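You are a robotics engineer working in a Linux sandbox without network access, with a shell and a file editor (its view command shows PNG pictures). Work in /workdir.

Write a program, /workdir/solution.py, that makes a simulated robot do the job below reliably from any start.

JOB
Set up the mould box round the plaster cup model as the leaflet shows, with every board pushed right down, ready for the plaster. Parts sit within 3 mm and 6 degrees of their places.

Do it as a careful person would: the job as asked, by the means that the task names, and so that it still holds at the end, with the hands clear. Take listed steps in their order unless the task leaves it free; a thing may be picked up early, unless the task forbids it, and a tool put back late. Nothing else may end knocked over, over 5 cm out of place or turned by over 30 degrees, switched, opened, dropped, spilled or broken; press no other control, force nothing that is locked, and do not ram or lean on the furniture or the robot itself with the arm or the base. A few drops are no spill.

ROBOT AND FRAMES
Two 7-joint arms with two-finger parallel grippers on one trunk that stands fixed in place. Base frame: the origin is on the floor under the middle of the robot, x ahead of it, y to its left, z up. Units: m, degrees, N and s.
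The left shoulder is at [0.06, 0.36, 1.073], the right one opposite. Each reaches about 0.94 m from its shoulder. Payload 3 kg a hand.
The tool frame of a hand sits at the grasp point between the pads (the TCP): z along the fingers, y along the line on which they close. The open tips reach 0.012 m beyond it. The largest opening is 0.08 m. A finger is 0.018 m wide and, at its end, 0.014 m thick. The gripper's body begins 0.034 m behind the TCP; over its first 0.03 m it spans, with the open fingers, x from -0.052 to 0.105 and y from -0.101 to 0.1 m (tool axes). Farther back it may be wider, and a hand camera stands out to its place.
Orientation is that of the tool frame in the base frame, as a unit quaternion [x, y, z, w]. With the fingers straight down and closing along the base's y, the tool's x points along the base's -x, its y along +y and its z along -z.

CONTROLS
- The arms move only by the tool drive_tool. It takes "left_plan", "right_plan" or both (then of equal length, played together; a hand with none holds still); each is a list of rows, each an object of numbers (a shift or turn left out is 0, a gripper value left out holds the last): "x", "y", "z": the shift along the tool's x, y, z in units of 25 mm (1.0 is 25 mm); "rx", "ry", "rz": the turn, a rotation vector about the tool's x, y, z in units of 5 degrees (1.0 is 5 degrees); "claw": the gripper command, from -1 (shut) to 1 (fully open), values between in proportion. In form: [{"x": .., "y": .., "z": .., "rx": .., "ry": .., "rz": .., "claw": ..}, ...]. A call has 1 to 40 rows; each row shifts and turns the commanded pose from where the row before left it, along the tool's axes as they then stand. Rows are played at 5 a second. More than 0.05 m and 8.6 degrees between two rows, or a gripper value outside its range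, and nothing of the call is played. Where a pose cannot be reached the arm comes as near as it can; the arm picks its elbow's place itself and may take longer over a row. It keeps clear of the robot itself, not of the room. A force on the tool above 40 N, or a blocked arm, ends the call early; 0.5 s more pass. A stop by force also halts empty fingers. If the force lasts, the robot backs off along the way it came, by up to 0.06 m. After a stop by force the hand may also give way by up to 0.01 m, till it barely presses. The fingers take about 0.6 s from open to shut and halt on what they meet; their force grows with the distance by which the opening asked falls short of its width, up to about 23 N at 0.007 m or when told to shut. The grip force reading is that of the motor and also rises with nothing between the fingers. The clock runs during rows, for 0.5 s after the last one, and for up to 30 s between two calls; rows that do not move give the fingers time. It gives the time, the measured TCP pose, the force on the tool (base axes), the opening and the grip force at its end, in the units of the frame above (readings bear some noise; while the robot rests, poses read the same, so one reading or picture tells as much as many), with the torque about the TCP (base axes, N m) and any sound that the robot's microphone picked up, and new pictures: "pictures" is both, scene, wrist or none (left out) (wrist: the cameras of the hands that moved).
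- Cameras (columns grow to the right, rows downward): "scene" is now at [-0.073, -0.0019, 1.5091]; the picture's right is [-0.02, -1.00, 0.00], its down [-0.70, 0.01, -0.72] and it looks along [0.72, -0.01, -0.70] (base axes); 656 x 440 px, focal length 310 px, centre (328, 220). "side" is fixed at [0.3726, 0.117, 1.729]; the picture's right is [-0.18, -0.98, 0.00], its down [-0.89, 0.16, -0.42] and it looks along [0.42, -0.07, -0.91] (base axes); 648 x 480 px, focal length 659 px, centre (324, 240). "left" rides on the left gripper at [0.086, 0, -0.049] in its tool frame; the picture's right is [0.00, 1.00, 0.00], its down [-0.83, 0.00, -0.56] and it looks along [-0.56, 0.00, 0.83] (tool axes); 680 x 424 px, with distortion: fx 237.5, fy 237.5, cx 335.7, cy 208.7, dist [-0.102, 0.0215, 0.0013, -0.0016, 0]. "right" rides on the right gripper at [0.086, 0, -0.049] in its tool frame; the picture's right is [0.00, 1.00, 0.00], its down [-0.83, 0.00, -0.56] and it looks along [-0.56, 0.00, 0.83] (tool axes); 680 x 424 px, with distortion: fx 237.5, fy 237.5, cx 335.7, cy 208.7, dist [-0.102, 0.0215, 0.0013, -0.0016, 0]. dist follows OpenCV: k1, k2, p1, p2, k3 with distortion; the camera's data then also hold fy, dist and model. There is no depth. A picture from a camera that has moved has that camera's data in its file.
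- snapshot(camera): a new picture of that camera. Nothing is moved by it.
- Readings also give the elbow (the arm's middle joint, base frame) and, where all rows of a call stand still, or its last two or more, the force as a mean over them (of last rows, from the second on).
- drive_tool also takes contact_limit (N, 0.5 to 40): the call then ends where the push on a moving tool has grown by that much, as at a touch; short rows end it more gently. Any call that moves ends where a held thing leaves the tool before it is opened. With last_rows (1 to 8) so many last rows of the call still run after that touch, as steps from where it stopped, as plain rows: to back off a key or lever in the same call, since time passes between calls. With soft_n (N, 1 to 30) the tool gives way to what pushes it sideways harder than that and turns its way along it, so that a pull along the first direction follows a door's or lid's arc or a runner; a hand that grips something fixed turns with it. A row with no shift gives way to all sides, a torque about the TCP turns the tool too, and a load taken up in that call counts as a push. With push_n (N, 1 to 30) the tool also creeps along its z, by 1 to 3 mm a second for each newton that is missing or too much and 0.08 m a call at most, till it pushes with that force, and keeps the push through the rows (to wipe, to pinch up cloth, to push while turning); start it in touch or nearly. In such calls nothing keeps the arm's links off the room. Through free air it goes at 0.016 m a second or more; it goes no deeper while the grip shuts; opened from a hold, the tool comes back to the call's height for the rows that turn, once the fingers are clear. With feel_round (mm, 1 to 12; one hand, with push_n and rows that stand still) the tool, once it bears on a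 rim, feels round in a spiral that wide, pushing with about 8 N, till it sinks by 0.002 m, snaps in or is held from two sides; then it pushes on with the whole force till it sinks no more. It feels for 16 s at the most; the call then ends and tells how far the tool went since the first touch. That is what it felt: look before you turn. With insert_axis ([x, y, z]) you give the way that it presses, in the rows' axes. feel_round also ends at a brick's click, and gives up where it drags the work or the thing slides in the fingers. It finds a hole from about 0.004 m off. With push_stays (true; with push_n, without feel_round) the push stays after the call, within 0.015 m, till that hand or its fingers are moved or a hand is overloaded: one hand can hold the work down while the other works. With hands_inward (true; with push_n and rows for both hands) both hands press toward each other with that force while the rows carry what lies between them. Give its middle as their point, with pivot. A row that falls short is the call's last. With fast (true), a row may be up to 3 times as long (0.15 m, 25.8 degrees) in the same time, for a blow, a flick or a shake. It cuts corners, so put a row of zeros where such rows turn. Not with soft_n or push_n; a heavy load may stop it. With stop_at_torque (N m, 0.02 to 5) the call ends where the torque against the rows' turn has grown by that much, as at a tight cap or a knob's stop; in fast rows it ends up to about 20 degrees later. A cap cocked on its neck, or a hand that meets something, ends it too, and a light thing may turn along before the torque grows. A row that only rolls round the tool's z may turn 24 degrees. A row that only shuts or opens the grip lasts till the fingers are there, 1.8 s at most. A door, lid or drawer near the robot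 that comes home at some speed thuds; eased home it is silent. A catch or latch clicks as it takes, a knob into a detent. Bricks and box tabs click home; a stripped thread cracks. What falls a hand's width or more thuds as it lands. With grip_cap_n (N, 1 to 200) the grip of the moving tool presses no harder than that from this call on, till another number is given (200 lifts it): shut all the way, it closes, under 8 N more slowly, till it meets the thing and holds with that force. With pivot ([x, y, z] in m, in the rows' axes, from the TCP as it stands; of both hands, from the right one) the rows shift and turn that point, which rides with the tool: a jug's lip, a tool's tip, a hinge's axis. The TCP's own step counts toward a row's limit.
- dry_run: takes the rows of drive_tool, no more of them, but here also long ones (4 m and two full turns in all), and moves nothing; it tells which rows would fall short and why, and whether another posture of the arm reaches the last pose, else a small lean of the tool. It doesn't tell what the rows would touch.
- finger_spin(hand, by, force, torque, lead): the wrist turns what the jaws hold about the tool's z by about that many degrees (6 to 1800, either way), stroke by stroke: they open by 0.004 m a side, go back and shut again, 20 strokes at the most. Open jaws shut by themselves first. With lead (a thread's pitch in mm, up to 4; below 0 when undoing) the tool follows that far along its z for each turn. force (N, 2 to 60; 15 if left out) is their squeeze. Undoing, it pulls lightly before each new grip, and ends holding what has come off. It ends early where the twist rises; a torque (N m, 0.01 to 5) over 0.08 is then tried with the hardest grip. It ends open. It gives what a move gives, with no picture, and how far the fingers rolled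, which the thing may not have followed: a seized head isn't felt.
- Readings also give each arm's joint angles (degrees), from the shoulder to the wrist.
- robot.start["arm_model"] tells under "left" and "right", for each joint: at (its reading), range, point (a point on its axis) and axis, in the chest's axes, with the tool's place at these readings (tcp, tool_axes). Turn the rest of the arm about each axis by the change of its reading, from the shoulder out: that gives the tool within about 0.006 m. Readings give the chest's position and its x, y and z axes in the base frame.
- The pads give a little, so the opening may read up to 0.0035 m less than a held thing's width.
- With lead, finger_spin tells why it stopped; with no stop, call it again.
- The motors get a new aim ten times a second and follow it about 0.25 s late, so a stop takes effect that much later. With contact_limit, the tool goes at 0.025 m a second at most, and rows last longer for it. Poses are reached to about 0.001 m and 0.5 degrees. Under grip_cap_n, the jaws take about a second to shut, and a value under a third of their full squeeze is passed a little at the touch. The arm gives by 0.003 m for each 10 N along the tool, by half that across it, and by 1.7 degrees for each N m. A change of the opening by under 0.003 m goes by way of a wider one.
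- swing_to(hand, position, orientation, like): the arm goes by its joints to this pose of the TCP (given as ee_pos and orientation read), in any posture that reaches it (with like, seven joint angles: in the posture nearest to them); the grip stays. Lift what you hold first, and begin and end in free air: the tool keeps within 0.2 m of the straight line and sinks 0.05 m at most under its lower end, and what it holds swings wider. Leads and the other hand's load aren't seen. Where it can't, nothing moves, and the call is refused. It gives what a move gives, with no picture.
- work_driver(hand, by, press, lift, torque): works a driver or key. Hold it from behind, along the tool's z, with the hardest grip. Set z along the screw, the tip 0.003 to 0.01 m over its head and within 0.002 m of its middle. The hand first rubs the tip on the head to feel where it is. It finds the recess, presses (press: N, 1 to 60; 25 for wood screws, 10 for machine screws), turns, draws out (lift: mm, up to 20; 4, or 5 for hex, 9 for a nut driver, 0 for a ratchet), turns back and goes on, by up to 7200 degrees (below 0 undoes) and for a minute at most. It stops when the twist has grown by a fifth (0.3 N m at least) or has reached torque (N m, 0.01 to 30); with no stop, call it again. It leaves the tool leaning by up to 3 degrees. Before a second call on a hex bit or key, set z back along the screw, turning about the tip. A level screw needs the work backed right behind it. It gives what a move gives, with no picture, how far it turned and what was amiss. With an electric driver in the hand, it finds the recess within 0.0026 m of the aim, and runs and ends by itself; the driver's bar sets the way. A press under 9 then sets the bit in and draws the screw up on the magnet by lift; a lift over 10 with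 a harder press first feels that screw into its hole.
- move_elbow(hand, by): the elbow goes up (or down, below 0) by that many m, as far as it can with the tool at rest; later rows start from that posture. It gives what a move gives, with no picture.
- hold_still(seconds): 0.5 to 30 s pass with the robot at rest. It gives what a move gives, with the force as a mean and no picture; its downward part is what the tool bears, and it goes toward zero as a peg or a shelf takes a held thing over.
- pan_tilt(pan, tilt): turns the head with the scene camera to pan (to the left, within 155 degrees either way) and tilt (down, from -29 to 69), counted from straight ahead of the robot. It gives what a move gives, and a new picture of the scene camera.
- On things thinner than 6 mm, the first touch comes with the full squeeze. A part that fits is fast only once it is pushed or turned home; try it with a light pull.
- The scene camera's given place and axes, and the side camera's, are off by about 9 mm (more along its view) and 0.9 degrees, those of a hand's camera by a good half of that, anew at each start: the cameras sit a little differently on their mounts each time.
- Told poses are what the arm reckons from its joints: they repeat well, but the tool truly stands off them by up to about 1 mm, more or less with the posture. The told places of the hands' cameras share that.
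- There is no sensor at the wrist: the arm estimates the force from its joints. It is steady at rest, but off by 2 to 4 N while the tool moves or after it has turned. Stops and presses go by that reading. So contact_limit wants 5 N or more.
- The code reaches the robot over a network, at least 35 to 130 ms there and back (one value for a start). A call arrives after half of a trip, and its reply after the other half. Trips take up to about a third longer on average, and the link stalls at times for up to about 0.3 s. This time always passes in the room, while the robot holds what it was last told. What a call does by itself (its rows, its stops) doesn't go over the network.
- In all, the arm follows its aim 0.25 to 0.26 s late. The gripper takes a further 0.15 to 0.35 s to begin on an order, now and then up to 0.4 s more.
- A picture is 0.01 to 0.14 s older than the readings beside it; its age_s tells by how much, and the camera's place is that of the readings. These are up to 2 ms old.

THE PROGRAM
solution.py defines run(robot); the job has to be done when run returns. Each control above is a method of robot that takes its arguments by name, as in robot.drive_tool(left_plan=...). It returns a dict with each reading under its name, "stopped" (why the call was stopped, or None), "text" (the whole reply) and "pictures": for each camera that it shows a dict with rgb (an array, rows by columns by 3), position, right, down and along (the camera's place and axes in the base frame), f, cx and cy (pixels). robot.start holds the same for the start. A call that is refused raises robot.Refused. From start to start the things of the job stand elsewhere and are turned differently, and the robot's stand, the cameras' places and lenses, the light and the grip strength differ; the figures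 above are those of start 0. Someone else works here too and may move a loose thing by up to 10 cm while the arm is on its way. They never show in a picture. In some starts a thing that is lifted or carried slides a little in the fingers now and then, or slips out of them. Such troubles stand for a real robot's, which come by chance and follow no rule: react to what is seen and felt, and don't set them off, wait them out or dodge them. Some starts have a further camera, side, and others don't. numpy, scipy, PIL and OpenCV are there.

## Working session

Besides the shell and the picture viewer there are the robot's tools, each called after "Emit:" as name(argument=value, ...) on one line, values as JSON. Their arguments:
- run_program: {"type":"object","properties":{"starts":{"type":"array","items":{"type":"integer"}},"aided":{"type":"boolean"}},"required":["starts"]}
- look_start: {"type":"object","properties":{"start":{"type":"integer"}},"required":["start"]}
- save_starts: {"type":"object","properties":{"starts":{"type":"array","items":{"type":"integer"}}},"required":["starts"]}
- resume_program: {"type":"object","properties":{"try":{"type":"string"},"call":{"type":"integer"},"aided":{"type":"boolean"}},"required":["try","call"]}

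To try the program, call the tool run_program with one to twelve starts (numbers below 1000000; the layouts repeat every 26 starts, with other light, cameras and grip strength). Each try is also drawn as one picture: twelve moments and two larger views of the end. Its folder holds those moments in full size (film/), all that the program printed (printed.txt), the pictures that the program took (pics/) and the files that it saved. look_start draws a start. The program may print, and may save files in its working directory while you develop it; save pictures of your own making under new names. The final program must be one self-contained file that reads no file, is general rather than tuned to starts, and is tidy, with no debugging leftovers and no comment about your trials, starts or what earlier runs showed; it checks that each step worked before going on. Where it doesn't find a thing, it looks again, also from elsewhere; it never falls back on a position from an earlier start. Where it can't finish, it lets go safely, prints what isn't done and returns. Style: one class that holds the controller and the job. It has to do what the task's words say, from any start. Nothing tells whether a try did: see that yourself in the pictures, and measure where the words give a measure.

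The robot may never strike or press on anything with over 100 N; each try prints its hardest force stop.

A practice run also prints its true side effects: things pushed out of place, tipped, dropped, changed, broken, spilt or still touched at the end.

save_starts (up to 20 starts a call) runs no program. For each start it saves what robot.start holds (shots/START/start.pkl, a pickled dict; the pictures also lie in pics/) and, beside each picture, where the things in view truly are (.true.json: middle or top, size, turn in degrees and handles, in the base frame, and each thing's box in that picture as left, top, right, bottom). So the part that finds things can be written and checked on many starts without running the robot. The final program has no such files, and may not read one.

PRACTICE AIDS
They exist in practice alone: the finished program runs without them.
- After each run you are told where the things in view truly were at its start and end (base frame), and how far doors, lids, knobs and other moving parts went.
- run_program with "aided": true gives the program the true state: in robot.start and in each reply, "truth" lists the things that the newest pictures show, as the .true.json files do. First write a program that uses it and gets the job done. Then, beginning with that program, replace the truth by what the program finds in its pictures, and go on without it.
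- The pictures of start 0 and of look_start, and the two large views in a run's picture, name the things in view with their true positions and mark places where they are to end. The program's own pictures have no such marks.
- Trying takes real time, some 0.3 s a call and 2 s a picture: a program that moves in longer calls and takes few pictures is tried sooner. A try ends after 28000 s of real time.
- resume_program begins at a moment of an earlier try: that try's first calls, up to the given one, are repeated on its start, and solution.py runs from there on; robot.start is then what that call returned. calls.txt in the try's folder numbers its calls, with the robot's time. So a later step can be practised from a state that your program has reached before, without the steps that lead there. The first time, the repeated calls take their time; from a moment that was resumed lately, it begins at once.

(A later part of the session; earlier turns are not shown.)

```bash
cd /workdir && sed -n 300,366p src/a_head.py; cat src/d_find.py
```

```text
    height, cuts = BOARD[kind]
    # The fingers pinch an edge.
    for edge, tilt, yaw in product((0, 90, 180, 270), (0, -25, 25, -45, 45), (0, 180)):
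        half, out = (BOARD_HALF, height / 2) if edge % 180 == 0 else (height / 2, BOARD_HALF)
        for along in np.linspace(0.012 - half, half - 0.012, 1 + 2 * int(half / 0.02)):
            rim = pose((0.0, 0.0, height / 2), 0.0, edge) @ hand_pose((along, 0.0, out), yaw, tilt)
            yield 0.015 * abs(tilt) + 10.0 * abs(along), rim @ pose((0.0, 0.0, 0.019 - TIP)), BOARD_THICK
    # The fingers span a board from one face: a low one as it is, a tall one with a finger's corner dipped into a cut.
    cut = cuts[0][1] * (height > OPEN)
    for end, face, yaw, tilt in product((-1, 1), (-1, 1), (0, 180), (-35, -25, 25) if cut else (0, -20, 20)):
        side = np.sign(tilt)
        aside, dip = GROOVE_WIDTH / 2 * heading(2 * abs(tilt))[:2] - (0.0, 0.0004) if cut else (0.0, BOARD_THICK - 0.002)
        across = nudge((end * (GROOVE_AT if cut else 0.035), 0.0, (height - cut) / 2, face * np.pi / 2, 0.0, 0.0)) @ pose(yaw=yaw)
        grip = across @ hand_pose((-side * aside, 0.0, BOARD_THICK / 2 - dip), 0.0, tilt) @ pose((-0.009 * side, 0.0, -TIP))
        yield 0.5 + 0.01 * abs(tilt + 15), grip, height - abs(cut)


def way_in(kind, grip):
    """The way along which a hand comes to a part, in its own axes: straight ahead, or square to a face that it spans."""
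    normal = grip[1, :3]
    return normal * np.sign(normal[2]) if kind in BOARD and abs(normal[1]) < 0.5 else np.array([0.0, 0.0, 1.0])


def pinch_point(kind, grip):
    """The middle of the patch by which the pads hold a board, in the tool frame."""
    pad, half = box_skin((-0.009, 0.0, -0.006), (0.009, 0.0, TIP), 0.002), BOARD[kind][0] / 2
    beyond = (np.abs(apply(grip, pad) - (0.0, 0.0, half)) - (BOARD_HALF, BOARD_THICK / 2, half)).max(1)
    return pad[beyond <= max(beyond.min(), 0.0)].mean(0)


def can_stand(grip):
    """Whether a board can be stood upright on the table from this grip."""
    return grip[2, 2] < -0.7 and lowest(grip, body_boxes()) > 0.012


def hand_skin(opening):
    """Points all over a hand, in its own frame."""
    return np.vstack([box_skin(*box, 0.01) for box in finger_boxes(opening) + body_boxes()])


def apart(kind, first, second):
    """How far a part at the second frame stands out from the same part at the first."""
    return KDTree(apply(first, part_skin(kind))).query(apply(second, part_skin(kind)))[0].max()


def lean_of(frame):
    """By how much a frame leans over sideways, and along its x."""
    return np.degrees(np.abs(np.arctan2(frame[2, 1::-1], frame[2, 2])))


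def lowest(frame, boxes):
    return min(apply(frame, corners(*box))[:, 2].min() for box in boxes)


def between_pads(held):
    """A part's frame in the tool's, once the pads have squared it."""
    frame = pose((held[0, 3], 0.0, held[2, 3]), 0.0, np.degrees(np.arctan2(held[0, 2], held[2, 2])))
    return frame if held[1, 1] > 0.0 else frame @ pose(yaw=180.0)


def first_hit(eye, points, solids, margin):
    """At what share of the way from the eye to each point it meets one of the solids, each a frame with its boxes."""
    out = np.full(len(points), np.inf)
    for frame, boxes in solids:
        back = inverse(frame)
        start = apply(back, eye)
        way = apply(back, points) - start

    # ------------------------------------------------------------------ the parts

    def things(self, but=None):
        """All that is known to stand on the table or the plate, as (kind, frame)."""
        return [('spindle', self.plate @ pose((0.0, 0.0, PLATE_THICK)))] * (but != 'spindle') \
            + [(step.kind, self.plate @ step.seat) for step in self.steps if step.done and step is not but] \
            + [(part.kind, part.frame) for part in self.loose if part is not but]

    def solids(self, but=None):
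        return [(frame, part_boxes(kind)) for kind, frame in self.things(but)]

    def screens(self, but=None):
        """The solids that may hide a part: the other things, the plate and the rack."""
        return self.solids(but) + [(self.plate, part_boxes('plate'))] + [(frame, part_boxes('slot')) for frame in self.rack]

    def spot_round(self, view, kind, floor=TABLE):
        """Frames on this floor at which the picture shows a patch of a round part's colour and outline."""
        material, rings = {'cup': 'brass', 'ring': 'black'}.get(kind, kind), CUP_PIN if kind == 'cup' else ROUND[kind]
        skin, eye = round_skin(rings, 24), self.eye(view)
        match, found = self.colour(view, material) * self.clear_pixels(view), []
        for level in (0.45, 0.65, 0.85, 0.25):
            for patch in cv2.findContours((match > level).astype(np.uint8), cv2.RETR_LIST, cv2.CHAIN_APPROX_NONE)[0]:
                moments = cv2.moments(patch)
                if moments['m00'] < 6:
                    continue
                ray = self.rays(view, [(moments['m10'] / moments['m00'], moments['m01'] / moments['m00'])])[0]
                if ray[2] > -0.35:
                    continue
                middle = eye + ray * (floor + (rings[0][1] + rings[-1][1]) / 2 - eye[2]) / ray[2]
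                frame = pose((middle[0], middle[1], floor))
                wanted = cv2.convexHull(self.project(view, apply(frame, skin)).astype(np.float32))
                hull = cv2.convexHull(patch.astype(np.float32))
                common = cv2.intersectConvexConvex(wanted, hull)[0]
                overlap = common / (cv2.contourArea(wanted) + cv2.contourArea(hull) - common)
                if overlap * moments['m00'] / cv2.contourArea(hull) > (0.33 if kind == 'cup' else 0.55) \
                        and all(gap(frame, other) > 0.006 for other in found) and self.plausible(view, kind, frame):
                    found.append(frame)
        return found

    def plausible(self, view, kind, frame):
        """Whether a patch isn't a drawing on the leaflet, and a brass pin has the cup's white top round it."""
        if self.behind_leaflet(frame[:3, 3]):
            return False
        if kind != 'cup':
            return True
        top = apply(frame, round_skin([(0.012, CUP_PIN[0][1])], 24))
        return self.sample(view, top[None], self.colour(view, 'cup'))[0].mean() > (0.65 if frame[2, 3] == TABLE else 0.4)

    def fit_part(self, views, kind, guess, but=None):
        """Fit a part that stands upright near the guess; a board is also tried farther along its length."""
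        screens = self.solids(but) + [(self.plate, part_boxes('plate'))]
        if kind in ROUND:
            return self.fit(views, lambda n: shifted(guess, (*n, 0.0)), [shape_of(kind, screens)], (0.01, 0.01), (5, 3, 2))
        screens.append((guess, [((-RACK_HALF, -0.09, -RACK_FLOOR), (RACK_HALF, 0.09, RACK_HEIGHT - RACK_FLOOR))]))

        def fit_from(start):
            return self.fit(views, lambda n: shifted(start, (*n[:2], 0.0)) @ pose(yaw=n[2]), [shape_of(kind, screens)],
                            (0.01, 0.01, 3.0), (7, 4, 2.5, 2))

        best = fit_from(guess)
        first = best.frame
        slides = (0.004, 0.009) if but else (0.012, 0.025, 0.04) if 0.3 < best.share < 0.68 else ()
        for slide, side in product(slides, (-1, 1)):
            fit = fit_from(first @ pose((side * slide, 0.0, 0.0)))
            if fit.ends * fit.share > 1.05 * best.ends * best.share:
                best = fit
        return best

    def filled(self, view, kind, frame, but=None):
        """The share of a part's top that shows its colour, if it stands at this frame; None if that can't be seen."""
        if kind in BOARD:
            height, cuts = BOARD[kind]
            points = np.array([(x, 0.0, height) for x in np.linspace(-0.075, 0.075, 31)
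                               if all(abs(x - at) > GROOVE_WIDTH for at, depth in cuts if depth > 0)])
        else:
            radius, height = (CUP_PIN if kind == 'cup' else ROUND[kind])[-1]
            points = round_skin([({'key': 0.005, 'cup': 0.0015}.get(kind, 0.7 * radius), height - 0.001)], 16)
        points = apply(frame, points)
        points = points[~hidden(self.eye(view), points, self.solids(but), 0.002)]
        if len(points) < 8:
            return None
        match, shown = self.sample(view, points[None], self.colour(view, shape_of(kind, []).material), self.clear_pixels(view))
        return match[shown > 0.99].mean() if (shown > 0.99).sum() >= 8 else None

    def spot_boards(self, views, kind, middle, span, floor=TABLE + RACK_FLOOR):
        """Frames of upright boards, found by the narrow top edge that the views agree on; the best first."""
        cell = 0.002
        level = self.grid(middle, span + BOARD_HALF, cell, floor + BOARD[kind][0])
        total, weight = 0.0, 1e-3
        for view in views:
            clear = self.clear_pixels(view)
            match, shown = self.sample(view, level, self.colour(view, kind if kind == 'bar' else kind + ' top') * clear, clear)
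            total, weight = total + match, weight + shown
        top = (total / weight * (weight > min(1.5, len(views) - 0.5))).astype(np.float32) ** 2
        scores = []
        for yaw in range(0, 180, 3):
            along, across, _ = np.abs(apply(pose(yaw=-yaw), self.grid((0, 0), 0.1, cell, 0.0))).transpose(2, 0, 1)
            inside = (along < BOARD_HALF) & (across < 0.004)
            around = (along < BOARD_HALF + 0.015) & (across < 0.02) & ((across > 0.008) | (along > BOARD_HALF + 0.003))
            scores.append(cv2.filter2D(top, -1, (inside / inside.sum() - 0.8 * around / around.sum()).astype(np.float32)))
        score, yaws, found = np.max(scores, 0), 3 * np.argmax(scores, 0), []
        while score.max() > 0.2 and len(found) < 4:
            at = np.unravel_index(score.argmax(), score.shape)
            found.append(pose((*level[at][:2], floor), yaws[at]))
            along, across, _ = np.abs(apply(inverse(found[-1]), level)).transpose(2, 0, 1)
            score[(along < 2 * BOARD_HALF) & (across < 0.025)] = 0.0
        return found

    def find_leaflet(self, views):
        """The leaflet's frame, from the marks on it that two views share: x points behind it, y along its foot."""
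        sift, points = cv2.SIFT_create(), []
        marks = [sift.detectAndCompute(cv2.cvtColor(view.rgb, cv2.COLOR_RGB2GRAY), self.clear_pixels(view).astype(np.uint8))
                 for view in views]
        for (first, (spots, looks)), (second, (others, like)) in combinations(zip(views, marks), 2):
            base = self.eye(second) - self.eye(first)
            if np.linalg.norm(base) < 0.05 or min(len(spots), len(others)) < 2:
                continue
            pairs = [a for a, b in cv2.BFMatcher().knnMatch(looks, like, k=2) if a.distance < 0.8 * b.distance]
            if not pairs:
                continue
            one = self.rays(first, [spots[pair.queryIdx].pt for pair in pairs])
            two = self.rays(second, [others[pair.trainIdx].pt for pair in pairs])
            normal = np.cross(one, two)
            size = np.maximum(np.linalg.norm(normal, axis=1), 1e-6)
            depth = (np.cross(base, two) * normal).sum(1) / size ** 2
            good = (np.abs(normal @ base) / size < 0.002) & (size > 0.12) & (depth > 0.05)
            points += list((self.eye(first) + depth[:, None] * one)[good])
        points = np.reshape(points, (-1, 3)) - (*self.plate[:2, 3], TABLE)
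        points = points[(points[:, 2] > 0.04) & (points[:, 2] < LEAFLET_HEIGHT) & (np.hypot(*points[:, :2].T) < 0.45)]
        best = (12, None)
        for yaw, lean in product(range(0, 360, 2), np.tan(np.radians(np.arange(10, 41, 3)))):
            foot = points @ (heading(yaw) - (0, 0, lean))
            counts = np.convolve(np.histogram(foot, np.arange(0.08, 0.4, 0.004))[0], (1, 1), 'valid')
            if counts.max() > best[0]:
                best = (counts.max(), pose((*self.plate[:2, 3], TABLE), yaw) @ pose((0.084 + 0.004 * counts.argmax(), 0, 0), 0.0,
                                                                                  np.degrees(np.arctan(lean))))
        return best[1]

    def find_round(self, views, kind, floor=TABLE):
        """The fits of the round parts of a kind that several views agree to stand on this floor, the surest first."""
        spots = [(number, frame) for number, view in enumerate(views) for frame in self.spot_round(view, kind, floor)]
        found = []
        while spots:
            groups = [[spot for spot in spots if gap(spot[1], frame) < 0.005] for _, frame in spots]
            group = max(groups, key=len)
            eyes = np.array([self.eye(views[number]) for number, _ in group])
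            spots = [spot for spot in spots if gap(spot[1], group[0][1]) > 0.012]
            if np.ptp(eyes, axis=0).max() > 0.06:
                fit = self.fit_part([views[number] for number, _ in group], kind, group[0][1])
                found += [fit] * bool(fit.share > 0.6)
        return found

    def find_racked(self, views, kind, count):
        """Add so many boards of a kind to the loose parts, as far as they stand upright beside the plate."""
        boards = [part for part in self.loose if part.kind in BOARD]
        guesses = self.spot_boards(views, kind, self.plate[:3, 3], 0.4)
        if kind == 'pale':
            guesses[count:count] = [part.frame @ pose((0.0, side * RACK_PITCH, 0.0)) for part, side in product(boards, (-1, 1))]
        wanted = len(boards) + count

        def vacant(frame):
            return self.off_plate(frame) and all(gap(frame, part.frame) > 0.1 or abs((inverse(part.frame) @ frame)[1, 3]) > 0.02
                                                 for part in boards)

        for guess in guesses:
            if len(boards) < wanted and vacant(guess):
                fit = self.fit_part(views, kind, guess)
                self.note('racked', kind, fit.frame[:2, 3], fit.share)
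                if self.backdrop is not None and 0.25 < fit.share < 0.75:
                    top = pose((0.0, 0.0, BOARD[kind][0]))
                    leaning = [self.fit_stray(views, kind, fit.frame @ top @ nudge((0, 0, 0, lean, 0, 0)) @ inverse(top)) for lean in (0.0, -0.14, 0.14)]
                    self.note('free fit', max(other.share for other in leaning), np.degrees(np.arcsin(max(leaning, key=lambda other: other.share).frame[2, :2])))
                    fit = max([fit] + [other for other in leaning if other.share > max(0.66, fit.share + 0.08)], key=lambda other: other.share)
                if fit.share > 0.45 and vacant(fit.frame):
                    boards.append(self.settled(kind, fit.frame))
                    self.loose.append(boards[-1])

    def silhouette_score(self, views, kind):
        """A function that tells, for many poses of a part, how much of its colour they explain that nothing else does."""
        floor, maps = self.table_map.reshape(-1, 3), []
        alike = [(frame, part_boxes(kind)) for other, frame in self.things() if other == kind]
        for view in views:
            eye = self.eye(view)
            match, shown = self.sample(view, self.table_map, self.colour(view, kind), self.clear_pixels(view))
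            gain = (match - 0.45) * shown
            gain[(gain > 0) & (self.backdrop | hidden(eye, floor, alike, 0.003).reshape(gain.shape))] = 0.0
            hit = np.minimum(first_hit(eye, floor, self.screens(), 0.0), 1.0)
            maps.append((np.float32(eye - floor[0]), cv2.GaussianBlur(gain, (0, 0), 0.7), (1.0 - hit.reshape(gain.shape)) * (eye[2] - TABLE)))

        def score(places, turns, points, normals):
            points, normals = np.float32(turns @ points.T + (places - floor[0])[..., None]), np.float32(turns @ normals.T)
            total = 0.3 * np.minimum(points[:, 2].min(1), 0.0)
            for eye, gain, screen in maps:
                back = eye[:, None] - points
                column, row = ((eye[axis] - back[:, axis] * eye[2] / back[:, 2]) / MAP_CELL for axis in (0, 1))
                facing = np.maximum((back * normals).sum(1), 0.0) / np.linalg.norm(back, axis=1)
                shown = points[:, 2] > cv2.remap(screen, column, row, cv2.INTER_NEAREST) - 0.003
                total += (facing * shown * cv2.remap(gain, column, row, cv2.INTER_LINEAR)).sum(1) / len(maps)
            return total

        return score

    def spot_stray(self, views, kind):
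        """Likely frames of a part that may lie any way up, the best first: many guesses climb to where its colour is."""
        score, random = self.silhouette_score(views, kind), self.random
        places = self.table_map[self.off_ground(self.table_map) < 0.08]
        places = random.choice(places, 30000) + random.uniform(0.005, 0.11, (30000, 1)) * (0, 0, 1)
        turns = Rotation.random(len(places), random).as_matrix()
        places = np.tile(places[np.argsort(-score(places, turns, *hull_samples('key', 12, random)[:2]))[:2000]], (5, 1))
        turns = turns[:len(places)]
        for count, samples, spread in ((600, 100, 0.02), (200, 150, 0.012), (80, 300, 0.006), (40, 800, 0.003)):
            points, normals, middle = hull_samples(kind, samples, random)
            scores = score(places, turns, points, normals)
            order, crowd = [], Counter()
            for guess in np.argsort(-scores):
                cell = tuple(places[guess, :2] // 0.03)
                crowd[cell] += 1
                order += [guess] * (crowd[cell] <= count // 8)
            order = order[:count]
            places, turns, scores = places[order], turns[order], scores[order]
            for _ in range(80):
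                shift, turn = spread * random.random((len(order), 1)) * random.normal(size=(2, len(order), 3))
                moved, turned = places + shift, Rotation.from_rotvec(1.5 * turn / points.max()).as_matrix() @ turns
                new = score(moved, turned, points, normals)
                better = new > scores
                places[better], turns[better], scores[better] = moved[better], turned[better], new[better]
        frames = []
        for best in np.argsort(-scores):
            frame = rigid(places[best], turns[best])
            if scores[best] > 0.0 and all(KDTree(apply(other, points)).query(apply(frame, points))[0].max() > 0.015 for other in frames):
                frames.append(frame)
                self.note('spot', frame[:3, 3], scores[best] * 1e4)
        return [frame @ flip @ pose(-middle) for frame in frames[:6] for flip in (pose(), pose(pitch=180.0))]

    def spot_cup(self, views):
        """Likely frames of the cup, which has the table's colour, from the place at which the views agree on its pin."""
        pins = [fit for floor in np.arange(TABLE - 0.034, PLATE_TOP + 0.04, 0.004) for fit in self.find_round(views, 'cup', floor)]
        return self.ways_to_rest('cup', max(pins, key=lambda fit: fit.count).frame) if pins else []

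    def ways_to_rest(self, kind, frame, but=None):
        """The turns of a round part at this frame in which it would about touch what is under it."""
        def room(skin):
            return min(skin[:, 2].min() - TABLE, *(distance(apply(inverse(at), skin), boxes) for at, boxes in self.screens(but)))

        return [each for each in every_way_up(kind, frame) if abs(room(apply(each, part_skin(kind)))) < 0.008]

    def fit_stray(self, views, kind, guess, but=None):
        """Fit a part that may lie any way up near the guess."""
        shapes = [shape_of(name, self.screens(but)) for name in [kind] + ['cup body'] * (kind == 'cup')]
        middle = pose(part_skin(kind).mean(0))
        return self.fit(views, lambda n: guess @ middle @ nudge(n) @ inverse(middle), shapes, (0.01,) * 3 + (0.15,) * 3, (8, 5, 3, 2))

    def settled(self, kind, frame):
        """A loose part at a freely fitted frame: one that stands upright, or a stray."""
        if (lean_of(frame) > ((4.0, 4.0) if kind in ROUND else (9.0 if kind == 'bar' else 4.7, 1.5))).any():
            return Record(kind=kind, frame=frame, stray=True)
        x, y, z = frame[:3, 3]
        floor = min((TABLE, TABLE + RACK_FLOOR, PLATE_TOP - GROOVE_DEPTH, PLATE_TOP), key=lambda level: abs(level - z))
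        return Record(kind=kind, frame=pose((x, y, floor if abs(floor - z) < 0.003 else z), yaw_of(frame)), stray=False)

    def find_stray(self, views, kind):
        """Look for one more part of a kind, lying anywhere and any way up. Returns whether one was found."""
        def merit(fit):
            return fit.share * fit.count * (kind not in DISCS or fit.frame[2, 2] > -0.1)

        guesses = self.spot_cup(views) if kind == 'cup' else self.spot_stray(views, kind)
        best = max((self.fit_stray(views, kind, guess) for guess in guesses), key=merit, default=None)
        if best is None:
            return False
        for _ in range(8):
            if 0.4 < best.share < 0.75:
                shaken = best.frame @ nudge(self.random.normal(size=6) * np.repeat((0.004, 0.05), 3))
                best = max(best, self.fit_stray(views, kind, shaken), key=merit)
        self.note('stray fits', kind, [(round(float(best.share), 2), best.count)])
        if best.share < 0.66 or best.count < len(views) * (60 if kind in BOARD else 16):
            return False
        for step in self.steps:
            if step.kind == kind and not step.done and step.source is not None and apart(kind, self.plate @ step.seat, best.frame) < 0.004:
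                step.done = True
                return True
        self.loose.append(self.settled(kind, best.frame))
        return True

    def off_plate(self, frame):
        return np.abs(apply(inverse(self.plate), frame[:3, 3])[:2]).max() > PLATE_HALF

    def table_votes(self, views):
        """For each cell of the table's map, how many views show it bare, and how many covered by something unknown."""
        bodies = [apply(frame, part_skin(kind)) for kind, frame in self.things() + [('plate', self.plate)]]
        bare, covered = 0.0, 0.0
        for view in views:
            clear = cv2.erode(self.clear_pixels(view, bodies), np.ones((7, 7)), borderValue=0)
            table, shown = self.sample(view, self.table_map, self.colour(view, 'table'), clear)
            bare, covered = bare + (shown > 0.99) * table, covered + (shown > 0.99) * (1.0 - table)
        return bare, covered

    def behind_leaflet(self, points):
        return np.zeros(points.shape[:-1], bool) if self.leaflet is None else apply(inverse(self.leaflet), points)[..., 0] > 0.0

    def off_ground(self, points):
        """How far these points lie outside the stretch of table on which the parts first stood."""
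        return (points[..., :2] @ self.ground[:, :2].T + self.ground[:, 2]).max(-1)

    def note_surroundings(self, views):
        """Note the rack, the stretch of table that the parts stand on, and what is to be seen beyond it."""
        self.rack = [part.frame for part in self.loose if part.kind in BOARD]
        self.stands = [part.frame for part in self.loose if part.kind in ROUND]
        feet = [apply(frame, part_skin(kind))[:, :2] for kind, frame in self.things() + [('plate', self.plate)]]
        self.ground = ConvexHull(np.vstack(feet)).equations
        beyond = (self.table_votes(views)[1] > 0.7) & (self.off_ground(self.table_map) > 0.02)
        self.backdrop = (cv2.dilate(np.uint8(beyond), np.ones((5, 5))) > 0) | self.behind_leaflet(self.table_map)

    def take_stock(self, views):
        """Note every loose part, and all else that is in the way, from these views."""
        self.loose = []
        wanted = self.missing()
        for kind in filter(wanted.get, ROUND):
            found = [Record(kind=kind, frame=fit.frame, stray=False) for fit in self.find_round(views, kind) if self.off_plate(fit.frame)]
            self.loose += found[:wanted[kind]]
        for kind in filter(wanted.get, ('dark', 'bar', 'pale')):
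            self.find_racked(views, kind, wanted[kind])
        slots = [apply(part.frame, part_skin('slot')) for part in self.loose if part.kind in BOARD and not part.stray
                 and abs(part.frame[2, 3] - TABLE - RACK_FLOOR) < 0.003]
        while self.backdrop is not None and any([self.find_stray(views, kind) for kind in self.missing()]):
            pass
        bare, covered = self.table_votes(views)
        taken = cv2.morphologyEx(np.uint8((covered > 0.7) & (bare < 0.5 + 0.15 * covered)), cv2.MORPH_OPEN, np.ones((2, 2)))
        points = self.table_map[taken > 0] + (0.0, 0.0, RACK_HEIGHT)
        self.clutter = np.vstack([points[~self.behind_leaflet(points)]] + slots)

    def missing(self):
        """How many parts of each kind are neither in place nor known to lie somewhere."""
        return Counter(step.kind for step in self.steps if not step.done) - Counter(part.kind for part in self.loose)

    def locate(self, views, part):
        """Where a part that was last seen close by stands now, or None."""
        def guesses():
            yield part.frame
            if part.kind in ROUND:
                yield from self.spot_round(views[-1], part.kind, part.frame[2, 3])
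            else:
                for frame in self.spot_boards(views, part.kind, part.frame[:3, 3], 0.02, part.frame[2, 3]):
                    yield frame @ pose(yaw=180.0 * (abs(wrap(yaw_of(frame) - yaw_of(part.frame))) > 90))

        for guess in guesses():
            if gap(guess, part.frame) < 0.012:
                fit = self.fit_part(views, part.kind, guess, part)
                if fit.share > 0.6 and fit.count > 20 and (self.filled(views[-1], part.kind, fit.frame, part) or 0.0) > 0.5:
                    return fit.frame
        return None

    def fit_held(self, view, start, slides=()):
        """Fit the part that the hand holds, from this frame in the tool's and, for a board, from these slides of it.

        Returns its frame in the tool's, and the share of its edges that fit.
        """
        kind = self.load.kind
        screens = self.solids() + [(self.plate, part_boxes('plate'))]
        if kind in ROUND:
            fit = self.fit([view], lambda n: view.tool @ start @ pose((*n, 0.0)),
                           [shape_of('cup body' if kind == 'cup' else kind, screens)], (0.004, 0.0007), (8, 4, 2))
        else:
            pivot = pose(pinch_point(kind, inverse(start)))

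            def fit_from(sink, swing):
                begin = raised(view.tool @ pivot @ pose(pitch=swing), -sink)
                return self.fit([view], lambda n: begin @ nudge(n) @ inverse(pivot) @ start, [shape_of(kind, screens)],
                                (0.002, 0.0005, 0.002, 0.005, 0.03, 0.005), (10, 6, 3, 2))

            fits = [fit_from(*slide) for slide in [(0.0, 0.0), *slides]]
            fit = max(fits, key=lambda fit: fit.share ** 2 * fit.count * fit.ends * (1.3 if fit is fits[0] else 1.0))
        return inverse(view.tool) @ fit.frame, fit.share

    def unchanged(self, view):
        """The share of the load's edges that are just where the picture showed them when it was taken."""
        load, shape = self.load, shape_of(self.load.kind, self.screens())
        edges = shape.edges(apply(inverse(load.mark), self.mount[load.hand][:3, 3]))
        (_, weight, before, _), (seen, plain, pixels, _) = (self.find_edges(each, each.tool @ load.mark, edges, shape, 2)
                                                            for each in (load.view, view))
        again = (plain > 0) & (np.linalg.norm(pixels - before, axis=1) < 0.8)
        return weight[again].sum() / max(weight[seen].sum(), 1e-6)

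    def in_place(self, view, step):
        """Whether the picture shows a step's part in its seat."""
        seat = self.plate @ step.seat
        screens = self.solids(step) + [(self.plate, part_boxes('plate'))]
        fit = self.fit([view], lambda n: shifted(seat, (*n, 0.0)), [shape_of(step.kind, screens)], (0.003, 0.003), (5, 3, 2))
        filled = self.filled(view, step.kind, fit.frame, step)
        self.note('in place', step.kind, fit.numbers, fit.share, fit.count, filled)
        return fit.share > 0.5 and gap(fit.frame, seat) < 0.0025 and (filled or 0.0) > 0.4
```

```bash
cd /workdir && cat src/e_plan.py src/h_run.py
```

```text
    # ------------------------------------------------------------------ planning

    def obstacles(self, but=None, slide=0.0):
        """Points on everything that a hand must keep off, with the plate slid by so much."""
        here, self.plate = self.plate, shifted(self.plate, slide)
        clouds = [self.clutter] + [apply(frame, part_skin(kind)) for kind, frame in self.things(but) + [('plate', self.plate)]]
        self.plate = here
        if self.leaflet is not None:
            clouds.append(apply(self.leaflet, box_skin((-0.004, -0.5, 0.0), (-0.003, 0.5, LEAFLET_HEIGHT + 0.04), 0.012)))
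        return np.vstack(clouds)

    @staticmethod
    def clearance(frame, boxes, cloud, enough=0.02):
        """How far these boxes, carried by the frame, stay from the points; counted up to enough."""
        points = apply(inverse(frame), cloud)
        low, high = np.min(boxes, (0, 1)) - enough, np.max(boxes, (0, 1)) + enough
        return min(enough, distance(points[((points > low) & (points < high)).all(1)], boxes))

    def strain(self, hand, frame):
        """How awkward a pose is for the arm; infinite if it is out of reach."""
        slack, turn = self.slack(hand, frame), abs(self.wrist_turn(hand, frame) - TURN_MIDDLE[hand])
        if slack < 0.005 or turn > TURN_RANGE or gap(frame, self.home[OTHER[hand]]) < HANDS_APART - 0.05:
            return np.inf
        return 2.0 * ramp(slack, 0.025, 0.005) ** 2 + 0.3 * (turn / TURN_RANGE) ** 2

    def was_refused(self, hand, frame):
        return any(hand == who and np.allclose(frame, where, atol=0.02) for who, where in self.refused)

    def best_pose(self, hand, frames, opening, cloud):
        """(cost, pose) for the pose among these that is easiest on the arm and clearest for the hand."""
        best = (np.inf, None)
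        for strain, frame in sorted(((self.strain(hand, frame), frame) for frame in frames), key=lambda pair: pair[0]):
            if strain >= best[0]:
                break
            if self.was_refused(hand, frame):
                continue
            tips = apply(frame, corners(*finger_boxes(opening)[0]))[:, 2].min()
            fingers = self.clearance(frame, finger_boxes(opening), cloud[cloud[:, 2] > tips - 0.001])
            body = min(self.clearance(frame, body_boxes(), cloud), lowest(frame, body_boxes()) - TABLE)
            if fingers > 0.001 and body > 0.003:
                cost = strain + 3.0 * ramp(fingers, 0.006, 0.001) + 3.0 * ramp(body, 0.015, 0.003)
                best = min(best, (cost, frame), key=lambda pair: pair[0])
        return best

    def plan(self, kind, source, target, but, turning=True):
        """The best way to take a thing from one frame to another in one grip, or None."""
        if kind in BOARD:
            grips = [(0.04 * abs(tilt) + 15.0 * abs(along) + 10.0 * max(along, 0.0), grip_pose(kind, tilt, along))
                     for tilt, along in product((0, 10, -10, 18, -20, -30, -40), GRIP_ALONG[kind])]
        else:
            grips = [((0.08 if kind == 'key' else 0.04) * abs(tilt), grip_pose(kind, tilt)) for tilt in (0, 10, -10, 18, -20, -28, -36, -45, -55)]
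        yaws = (0.0, 180.0) if kind in BOARD else np.arange(0.0, 360.0, 15.0)
        cloud = self.obstacles(but)
        clouds = [cloud, cloud if turning else self.obstacles(but, target[:3, 3] - source[:3, 3])]
        near = [cloud[np.linalg.norm(cloud[:, :2] - end[:2, 3], axis=1) < 0.3] for cloud, end in zip(clouds, (source, target))]
        best = Record(cost=np.inf)
        for (cost, grip), hand in product(sorted(grips, key=lambda pair: pair[0]), HANDS):
            cost += 0.2 * (hand != self.active)
            room = self.clearance(grip, body_boxes(), part_skin(kind.split()[0]))
            cost += 2.0 * ramp(room, 0.012, 0.002) * (kind in BOARD)
            if cost >= best.cost or room < 0.001:
                continue
            poses = [[end @ pose(yaw=yaw) @ grip for yaw in yaws] for end in (source, target)]
            if min(self.strain(hand, frame) for frame in poses[1]) == np.inf:
                continue
            pick_cost, pick = self.best_pose(hand, poses[0], self.wide(kind), near[0])
            if cost + pick_cost >= best.cost:
                continue
            if not turning:
                poses[1] = [shifted(pick, target[:3, 3] - source[:3, 3])]
            place_cost, place = self.best_pose(hand, poses[1], self.wide(kind), near[1])
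            if cost + pick_cost + place_cost < best.cost:
                best = Record(cost=cost + pick_cost + place_cost, hand=hand, grip=grip, pick=pick, place=place)
        return best if best.cost < np.inf else None

    @staticmethod
    def wide(kind):
        """The opening with which the fingers go round a thing."""
        return HOLD[kind][0] + (0.0095 if kind in BOARD else 0.012)

    def free_slides(self):
        """The straight slides on the table that the plate can make without touching anything."""
        cell = 0.003
        level = self.grid(self.plate[:3, 3], 0.39, cell, 0.0)
        cloud = np.vstack([self.clutter] + [apply(part.frame, part_skin(part.kind)) for part in self.loose])
        taken = np.zeros(level.shape[:2], np.uint8)
        column, row = ((cloud[:, :2] - level[0, 0, :2]) / cell).round().astype(int).T
        inside = (np.minimum(row, column) >= 0) & (np.maximum(row, column) < len(taken))
        taken[row[inside], column[inside]] = 1
        square = np.abs(apply(pose(yaw=-yaw_of(self.plate)), self.grid((0, 0), 0.132, cell, 0.0))).max(-1) < PLATE_HALF
        blocked = cv2.dilate(taken, square.astype(np.uint8))
        room = (distance_transform_edt(1 - blocked) - distance_transform_edt(blocked)) * cell
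        slides = self.grid((0, 0), 0.24, 0.006, 0.0).reshape(-1, 3)
        ways = np.linspace(0, 1, 40)[:, None, None] * slides
        rooms = map_coordinates(room, (ways[..., 1] / cell + len(room) // 2, ways[..., 0] / cell + len(room) // 2), order=1)
        return slides[(rooms >= np.minimum(0.009, rooms[0] - 0.0005 + 0.1 * np.linalg.norm(ways, axis=-1))).all(0)]

    def slide_nearer(self, step):
        """The slide that brings the places for this step and its like within easy reach, or None if none is worth it."""
        def alike(kind):
            return kind == step.kind or (kind in BOARD and step.kind in BOARD)

        store = np.mean([part.frame[:3, 3] for part in self.loose if alike(part.kind)], axis=0)
        shoulder = min(self.shoulder.values(), key=lambda place: np.linalg.norm(place - store))
        seats = np.array([(self.plate @ other.seat)[:3, 3] for other in self.steps if alike(other.kind) and not other.done])
        slides = np.vstack([np.zeros(3), self.free_slides()])
        far = np.linalg.norm((seats[:, None] + slides - shoulder)[..., :2], axis=-1).max(0)
        cost = np.maximum(far, EASY_REACH) + 0.15 * np.linalg.norm(slides, axis=1)
        return slides[cost.argmin()] if cost[0] - cost.min() > 0.012 else None

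    def choose(self, step):
        """The plan and the loose part that suit this step best; (None, None) if there is no way."""
        plans = [(self.plan(step.kind, part.frame, self.plate @ step.seat, part), part)
                 for part in self.loose if part.kind == step.kind and not part.stray]
        return min((pair for pair in plans if pair[0]), key=lambda pair: pair[0].cost, default=(None, None))

    def slide_clear(self, step, cost):
        """A short slide of the plate after which this step is much easier than at this cost, or None."""
        here, best = self.plate, (cost - 1.0, None)
        slides = [slide for slide in self.free_slides() if np.allclose(wrap(slide, 0.024), 0.0) and slide.any()]
        for slide in sorted(slides, key=np.linalg.norm)[:60]:
            if 15.0 * np.linalg.norm(slide) + 1.0 >= best[0]:
                break
            self.plate = shifted(here, slide)
            plan, _ = self.choose(step)
            if plan is not None and plan.cost + 15.0 * np.linalg.norm(slide) < best[0]:
                best = (plan.cost + 15.0 * np.linalg.norm(slide), slide)
        self.plate = here
        return best[1]

    def plan_stand(self, hand, kind, grip, cloud):
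        """A frame on bare table, where parts have stood before, at which this hand can stand a part; or None."""
        frames = np.array([pose(place, yaw) for place in self.table_map[::5, ::5].reshape(-1, 3)
                           if self.off_ground(place) < 0.0 for yaw in range(0, 360, 30)])
        feet = frames[:, None, :2, 3] + frames[:, None, :2, 0] * np.linspace(-1, 1, 7)[:, None] * part_skin(kind)[:, 0].max()
        room = np.minimum(KDTree(cloud[:, :2]).query(feet)[0].min(1), 0.08) - 0.1 * np.abs(frames[:, 0, 3] - self.plate[0, 3])
        room[self.off_ground(feet).max(1) > 0.015] = -np.inf
        for least in (0.07, 0.055, 0.04, 0.028, 0.018):
            cost, place = self.best_pose(hand, frames[room > least] @ grip, self.wide(kind), cloud)
            if cost < 1.0 or place is not None and least < 0.03:
                return place @ inverse(grip)
        return None

    def clear_path(self, path, opening, cloud, own, margin):
        """Whether a hand keeps off the table and the cloud at these poses, and its body also off the part that it is to take."""
        fingers, body = finger_boxes(opening), body_boxes()
        cloud = cloud[np.linalg.norm(cloud - path[0][:3, 3], axis=1) < 0.5]
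        return all(lowest(frame, fingers) > TABLE + margin / 2 and lowest(frame, body) > TABLE + 2 * margin
                   and self.clearance(frame, fingers, cloud) > margin and self.clearance(frame, body, cloud) > 2 * margin
                   and self.clearance(frame, body, own) > 0.004 for frame in path)

    def plan_rescue(self, part):
        """The best way to take up a fallen part so that it can be stood on the table, or None."""
        kind, choices = part.kind, []
        for (cost, grip, width), hand in product(board_grips(kind) if kind in BOARD else round_grips(kind, part.frame), HANDS):
            pick = part.frame @ grip
            cost += self.strain(hand, pick) + (3.0 * (1.0 + pick[2, 2]) + 2.0 * (not can_stand(grip))) * (kind in BOARD)
            if pick[2, 2] < -0.3 and cost < np.inf and not self.was_refused(hand, pick):
                choices.append(Record(cost=cost, kind=kind, hand=hand, grip=grip, width=width, opening=min(OPEN, width + 0.013)))
        own = apply(part.frame, part_skin(kind))
        cloud = np.vstack([self.obstacles(part)] + [apply(frame, part_skin('slot')) for frame in self.rack])
        for plan in sorted(choices, key=lambda plan: plan.cost):
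            path = [part.frame @ plan.grip @ pose(-back * way_in(kind, plan.grip)) for back in (0.0, 0.012, 0.025, 0.04)]
            path += [raised(path[-1], up) for up in (0.02, 0.045, 0.08)]
            if self.clear_path(path, plan.opening, cloud, own, 0.002) and self.reachable(plan.hand, path[-1], path[0]) \
                    and self.plan_onward(plan, cloud):
                return plan
        return None

    def plan_onward(self, load, cloud):
        """Where to take a rescued part: over a spot on the table, or to the other hand, with its grip; or None."""
        upright = standing(load.kind, load.grip)
        spot = self.plan_stand(load.hand, load.kind, upright @ load.grip, cloud) if load.kind in ROUND or can_stand(load.grip) else None
        if spot is not None:
            return Record(frame=raised(spot @ upright, 0.05), stand=spot @ upright)
        swap = self.plan_swap(load, cloud) if load.kind in BOARD else None
        return swap if swap and self.plan_stand(OTHER[load.hand], load.kind, swap.grip, cloud) is not None else None

    def plan_swap(self, load, cloud):
        """Where in the air, and with which grip, the other hand can take a rescued board by its top edge; or None."""
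        giver, taker, choices = load.hand, OTHER[load.hand], []
        across = unit(self.shoulder[taker] - self.shoulder[giver])
        skin = apply(load.grip, hand_skin(load.opening))
        for tilt, along, yaw in product((0, -20), (0.0, -0.02, 0.02, -0.04, 0.04), (0.0, 180.0)):
            grip = pose(yaw=yaw) @ grip_pose(load.kind, tilt, along)
            room = self.clearance(grip, finger_boxes(SWAP_OPENING) + body_boxes(), skin, 0.05)
            if room < 0.02:
                continue
            facing = Rotation.align_vectors([across], [unit(load.grip[:3, 2] - grip[:3, 2])])[0].as_matrix()
            for spin, swing in product(np.radians(range(0, 360, 20)), (0, -25, 25, -50, 50)):
                frame = pose(yaw=swing) @ nudge(np.r_[0.0, 0.0, 0.0, spin * across]) @ rigid((0.0, 0.0, 0.0), facing)
                hands = np.array([frame @ load.grip, frame @ grip])
                if hands[:, 2, 2].max() < 0.1 and np.abs(hands[:, 2, 1]).max() < 0.85:
                    low = min(lowest(frame, part_boxes(load.kind)), *(lowest(each, body_boxes()) for each in hands))
                    frame = shifted(frame, np.r_[self.middle[:2] - hands[:, :2, 3].mean(0), OVER_ALL + 0.015 - low])
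                    cost = 2.0 * hands[:, 2, 2].sum() + 0.02 * (abs(swing) + abs(tilt)) + 20.0 * abs(along) - 40.0 * room \
                        + 3.0 * (self.strain(giver, frame @ load.grip) + self.strain(taker, frame @ grip))
                    choices.append(Record(cost=cost, frame=frame, grip=grip, stand=None))
        for swap in sorted(choices, key=lambda swap: swap.cost)[:12]:
            give, take = swap.frame @ load.grip, swap.frame @ swap.grip
            if swap.cost < np.inf and all(self.clearance(each, body_boxes(), cloud) > 0.014 for each in (give, take)) \
                    and self.reachable(giver, give) and self.reachable(taker, take @ pose((0.0, 0.0, -0.12)), take):
                return swap
        return None

    def plan_press(self, kind, frame, along, but):
        """The hand and its pose with the shut fingertips on top of a board, near this place along it; or (None, None)."""
        top = raised(frame, BOARD[kind][0] - HOLD[kind][1])
        cloud, choices = self.obstacles(but), []
        for hand, tilt, off in product(HANDS, (0, 12, -12, -25, -40), (0.0, -0.012, 0.012, -0.03, 0.03, -0.045, 0.045)):
            if abs(along + off) < 0.06 and (abs(along + off) > 0.01 or not tilt):
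                frames = [top @ pose((along + off, 0.0, 0.0), yaw) @ grip_pose(kind, tilt) for yaw in (0.0, 180.0)]
                choices += [(self.strain(hand, frame) + 30.0 * abs(off) + 0.02 * abs(tilt) + 0.7 * (hand != self.active), hand, frame)
                            for frame in frames]
        for cost, hand, frame in sorted(choices, key=lambda choice: choice[0]):
            if cost < np.inf and self.clearance(frame, body_boxes(), cloud) > 0.006:
                return hand, frame
        return None, None

    def plan_slide(self, slide):
        """How to draw the plate along: by its spindle, or by the cup once that is on."""
        cup = [step for step in self.steps if step.kind == 'cup' and step.done]
        kind, seat, but = ('cup top', cup[0].seat, cup[0]) if cup else ('spindle', pose((0.0, 0.0, PLATE_THICK)), 'spindle')
        handle = self.plate @ seat
        return kind, self.plan(kind, handle, shifted(handle, slide), but, turning=False)

    # ------------------------------------------------------------------ the job

    def make_room(self, step):
        """The plan and the part for a step, after sliding the plate if that makes it easier."""
        group = 'board' if step.kind in BOARD else step.kind
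        if any(not self.off_plate(part.frame) for part in self.loose):
            return self.choose(step)
        slide = None if group in self.cramped else self.slide_nearer(step)
        if slide is not None:
            self.slide_plate(slide)
        plan, part = self.choose(step)
        if plan is None or plan.cost > 4.0:
            slide = self.slide_clear(step, plan.cost if plan else np.inf)
            if slide is not None:
                self.cramped.add(group)
                self.slide_plate(slide)
                plan, part = self.choose(step)
        return plan, part

    def seated(self, step):
        """Whether the hand that has just left a part sees it in its seat, from where it is or from higher up."""
        hand = self.active
        for lift in (0.0, 0.04, 0.04):
            if lift:
                self.go(hand, self.within_reach(hand, raised(self.aim[hand], lift), 0.004), rest=2)
            view = self.look(hand)
            if self.follow_plate(view) and self.in_place(view, step):
                return True
        return False

    def check(self, step):
        """See that a part is in its seat, and push it right down if it is a board. Returns whether all is well."""
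        step.done = step.checked = self.seated(step) and (step.kind in ROUND or self.press_home(step) and self.seated(step))
        self.note('verified', step.done)
        return step.checked

    def attempt(self, step):
        """One go at a step. Returns whether it has worked."""
        plan, part = self.make_room(step)
        self.note('STEP', step.kind, plan and (plan.hand, float(plan.cost), plan.grip[:3, 3], float(np.degrees(np.arcsin(plan.grip[0, 2])))))
        if plan is None:
            any(self.rescue(part) or self.draw_out(part) for part in self.loose if part.kind == step.kind)
            return False
        lifted = self.pick(plan, part)
        if self.load is None:
            return False
        step.source = self.load.source
        if not (lifted and self.put(plan, step)):
            self.set_down(step.source)
            return False
        hand = plan.hand
        step.proud = max(0.0, (self.tool(hand) @ inverse(self.load.grip))[2, 3] - (self.plate @ step.seat)[2, 3])
        self.let_go(hand, self.wide(step.kind))
        step.done = True
        return self.check(step)

    def tidy_up(self):
        """Set one fallen part upright, the uppermost if that can be done. Returns whether one was tried."""
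        for part in self.loose:
            if part.kind in ROUND and not hasattr(part, 'examined') and (part.stray or all(gap(part.frame, stand) > 0.002 for stand in self.stands)):
                self.examine(part)
        strays = sorted((part for part in self.loose if part.stray), key=lambda part: -apply(part.frame, part_skin(part.kind))[:, 2].mean())
        tried = self.rescues < 12 and any(self.right_up(part) or self.rescue(part) or self.draw_out(part) for part in strays)
        self.rescues += tried
        return tried

    def run(self):
        try:
            self.get_ready()
            while step := next((step for step in self.steps if not step.checked), None):
                if self.tidy_up():
                    self.survey()
                    continue
                found = step.done or any(part.kind == step.kind and not part.stray for part in self.loose)
                step.tries += 1 if found else 3
                if step.tries > 9:
                    raise Stuck(f'the {NAMES[step.kind]} could not be ' + ('put in place' if found else 'picked up'))
                if not (found and (self.check(step) if step.done else self.attempt(step))):
                    self.survey()
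        except Stuck as trouble:
            print(f'Not finished: {trouble}. Not in place:', ', '.join(NAMES[step.kind] for step in self.steps if not step.checked))
        for hand in HANDS:
            self.park(hand)
```

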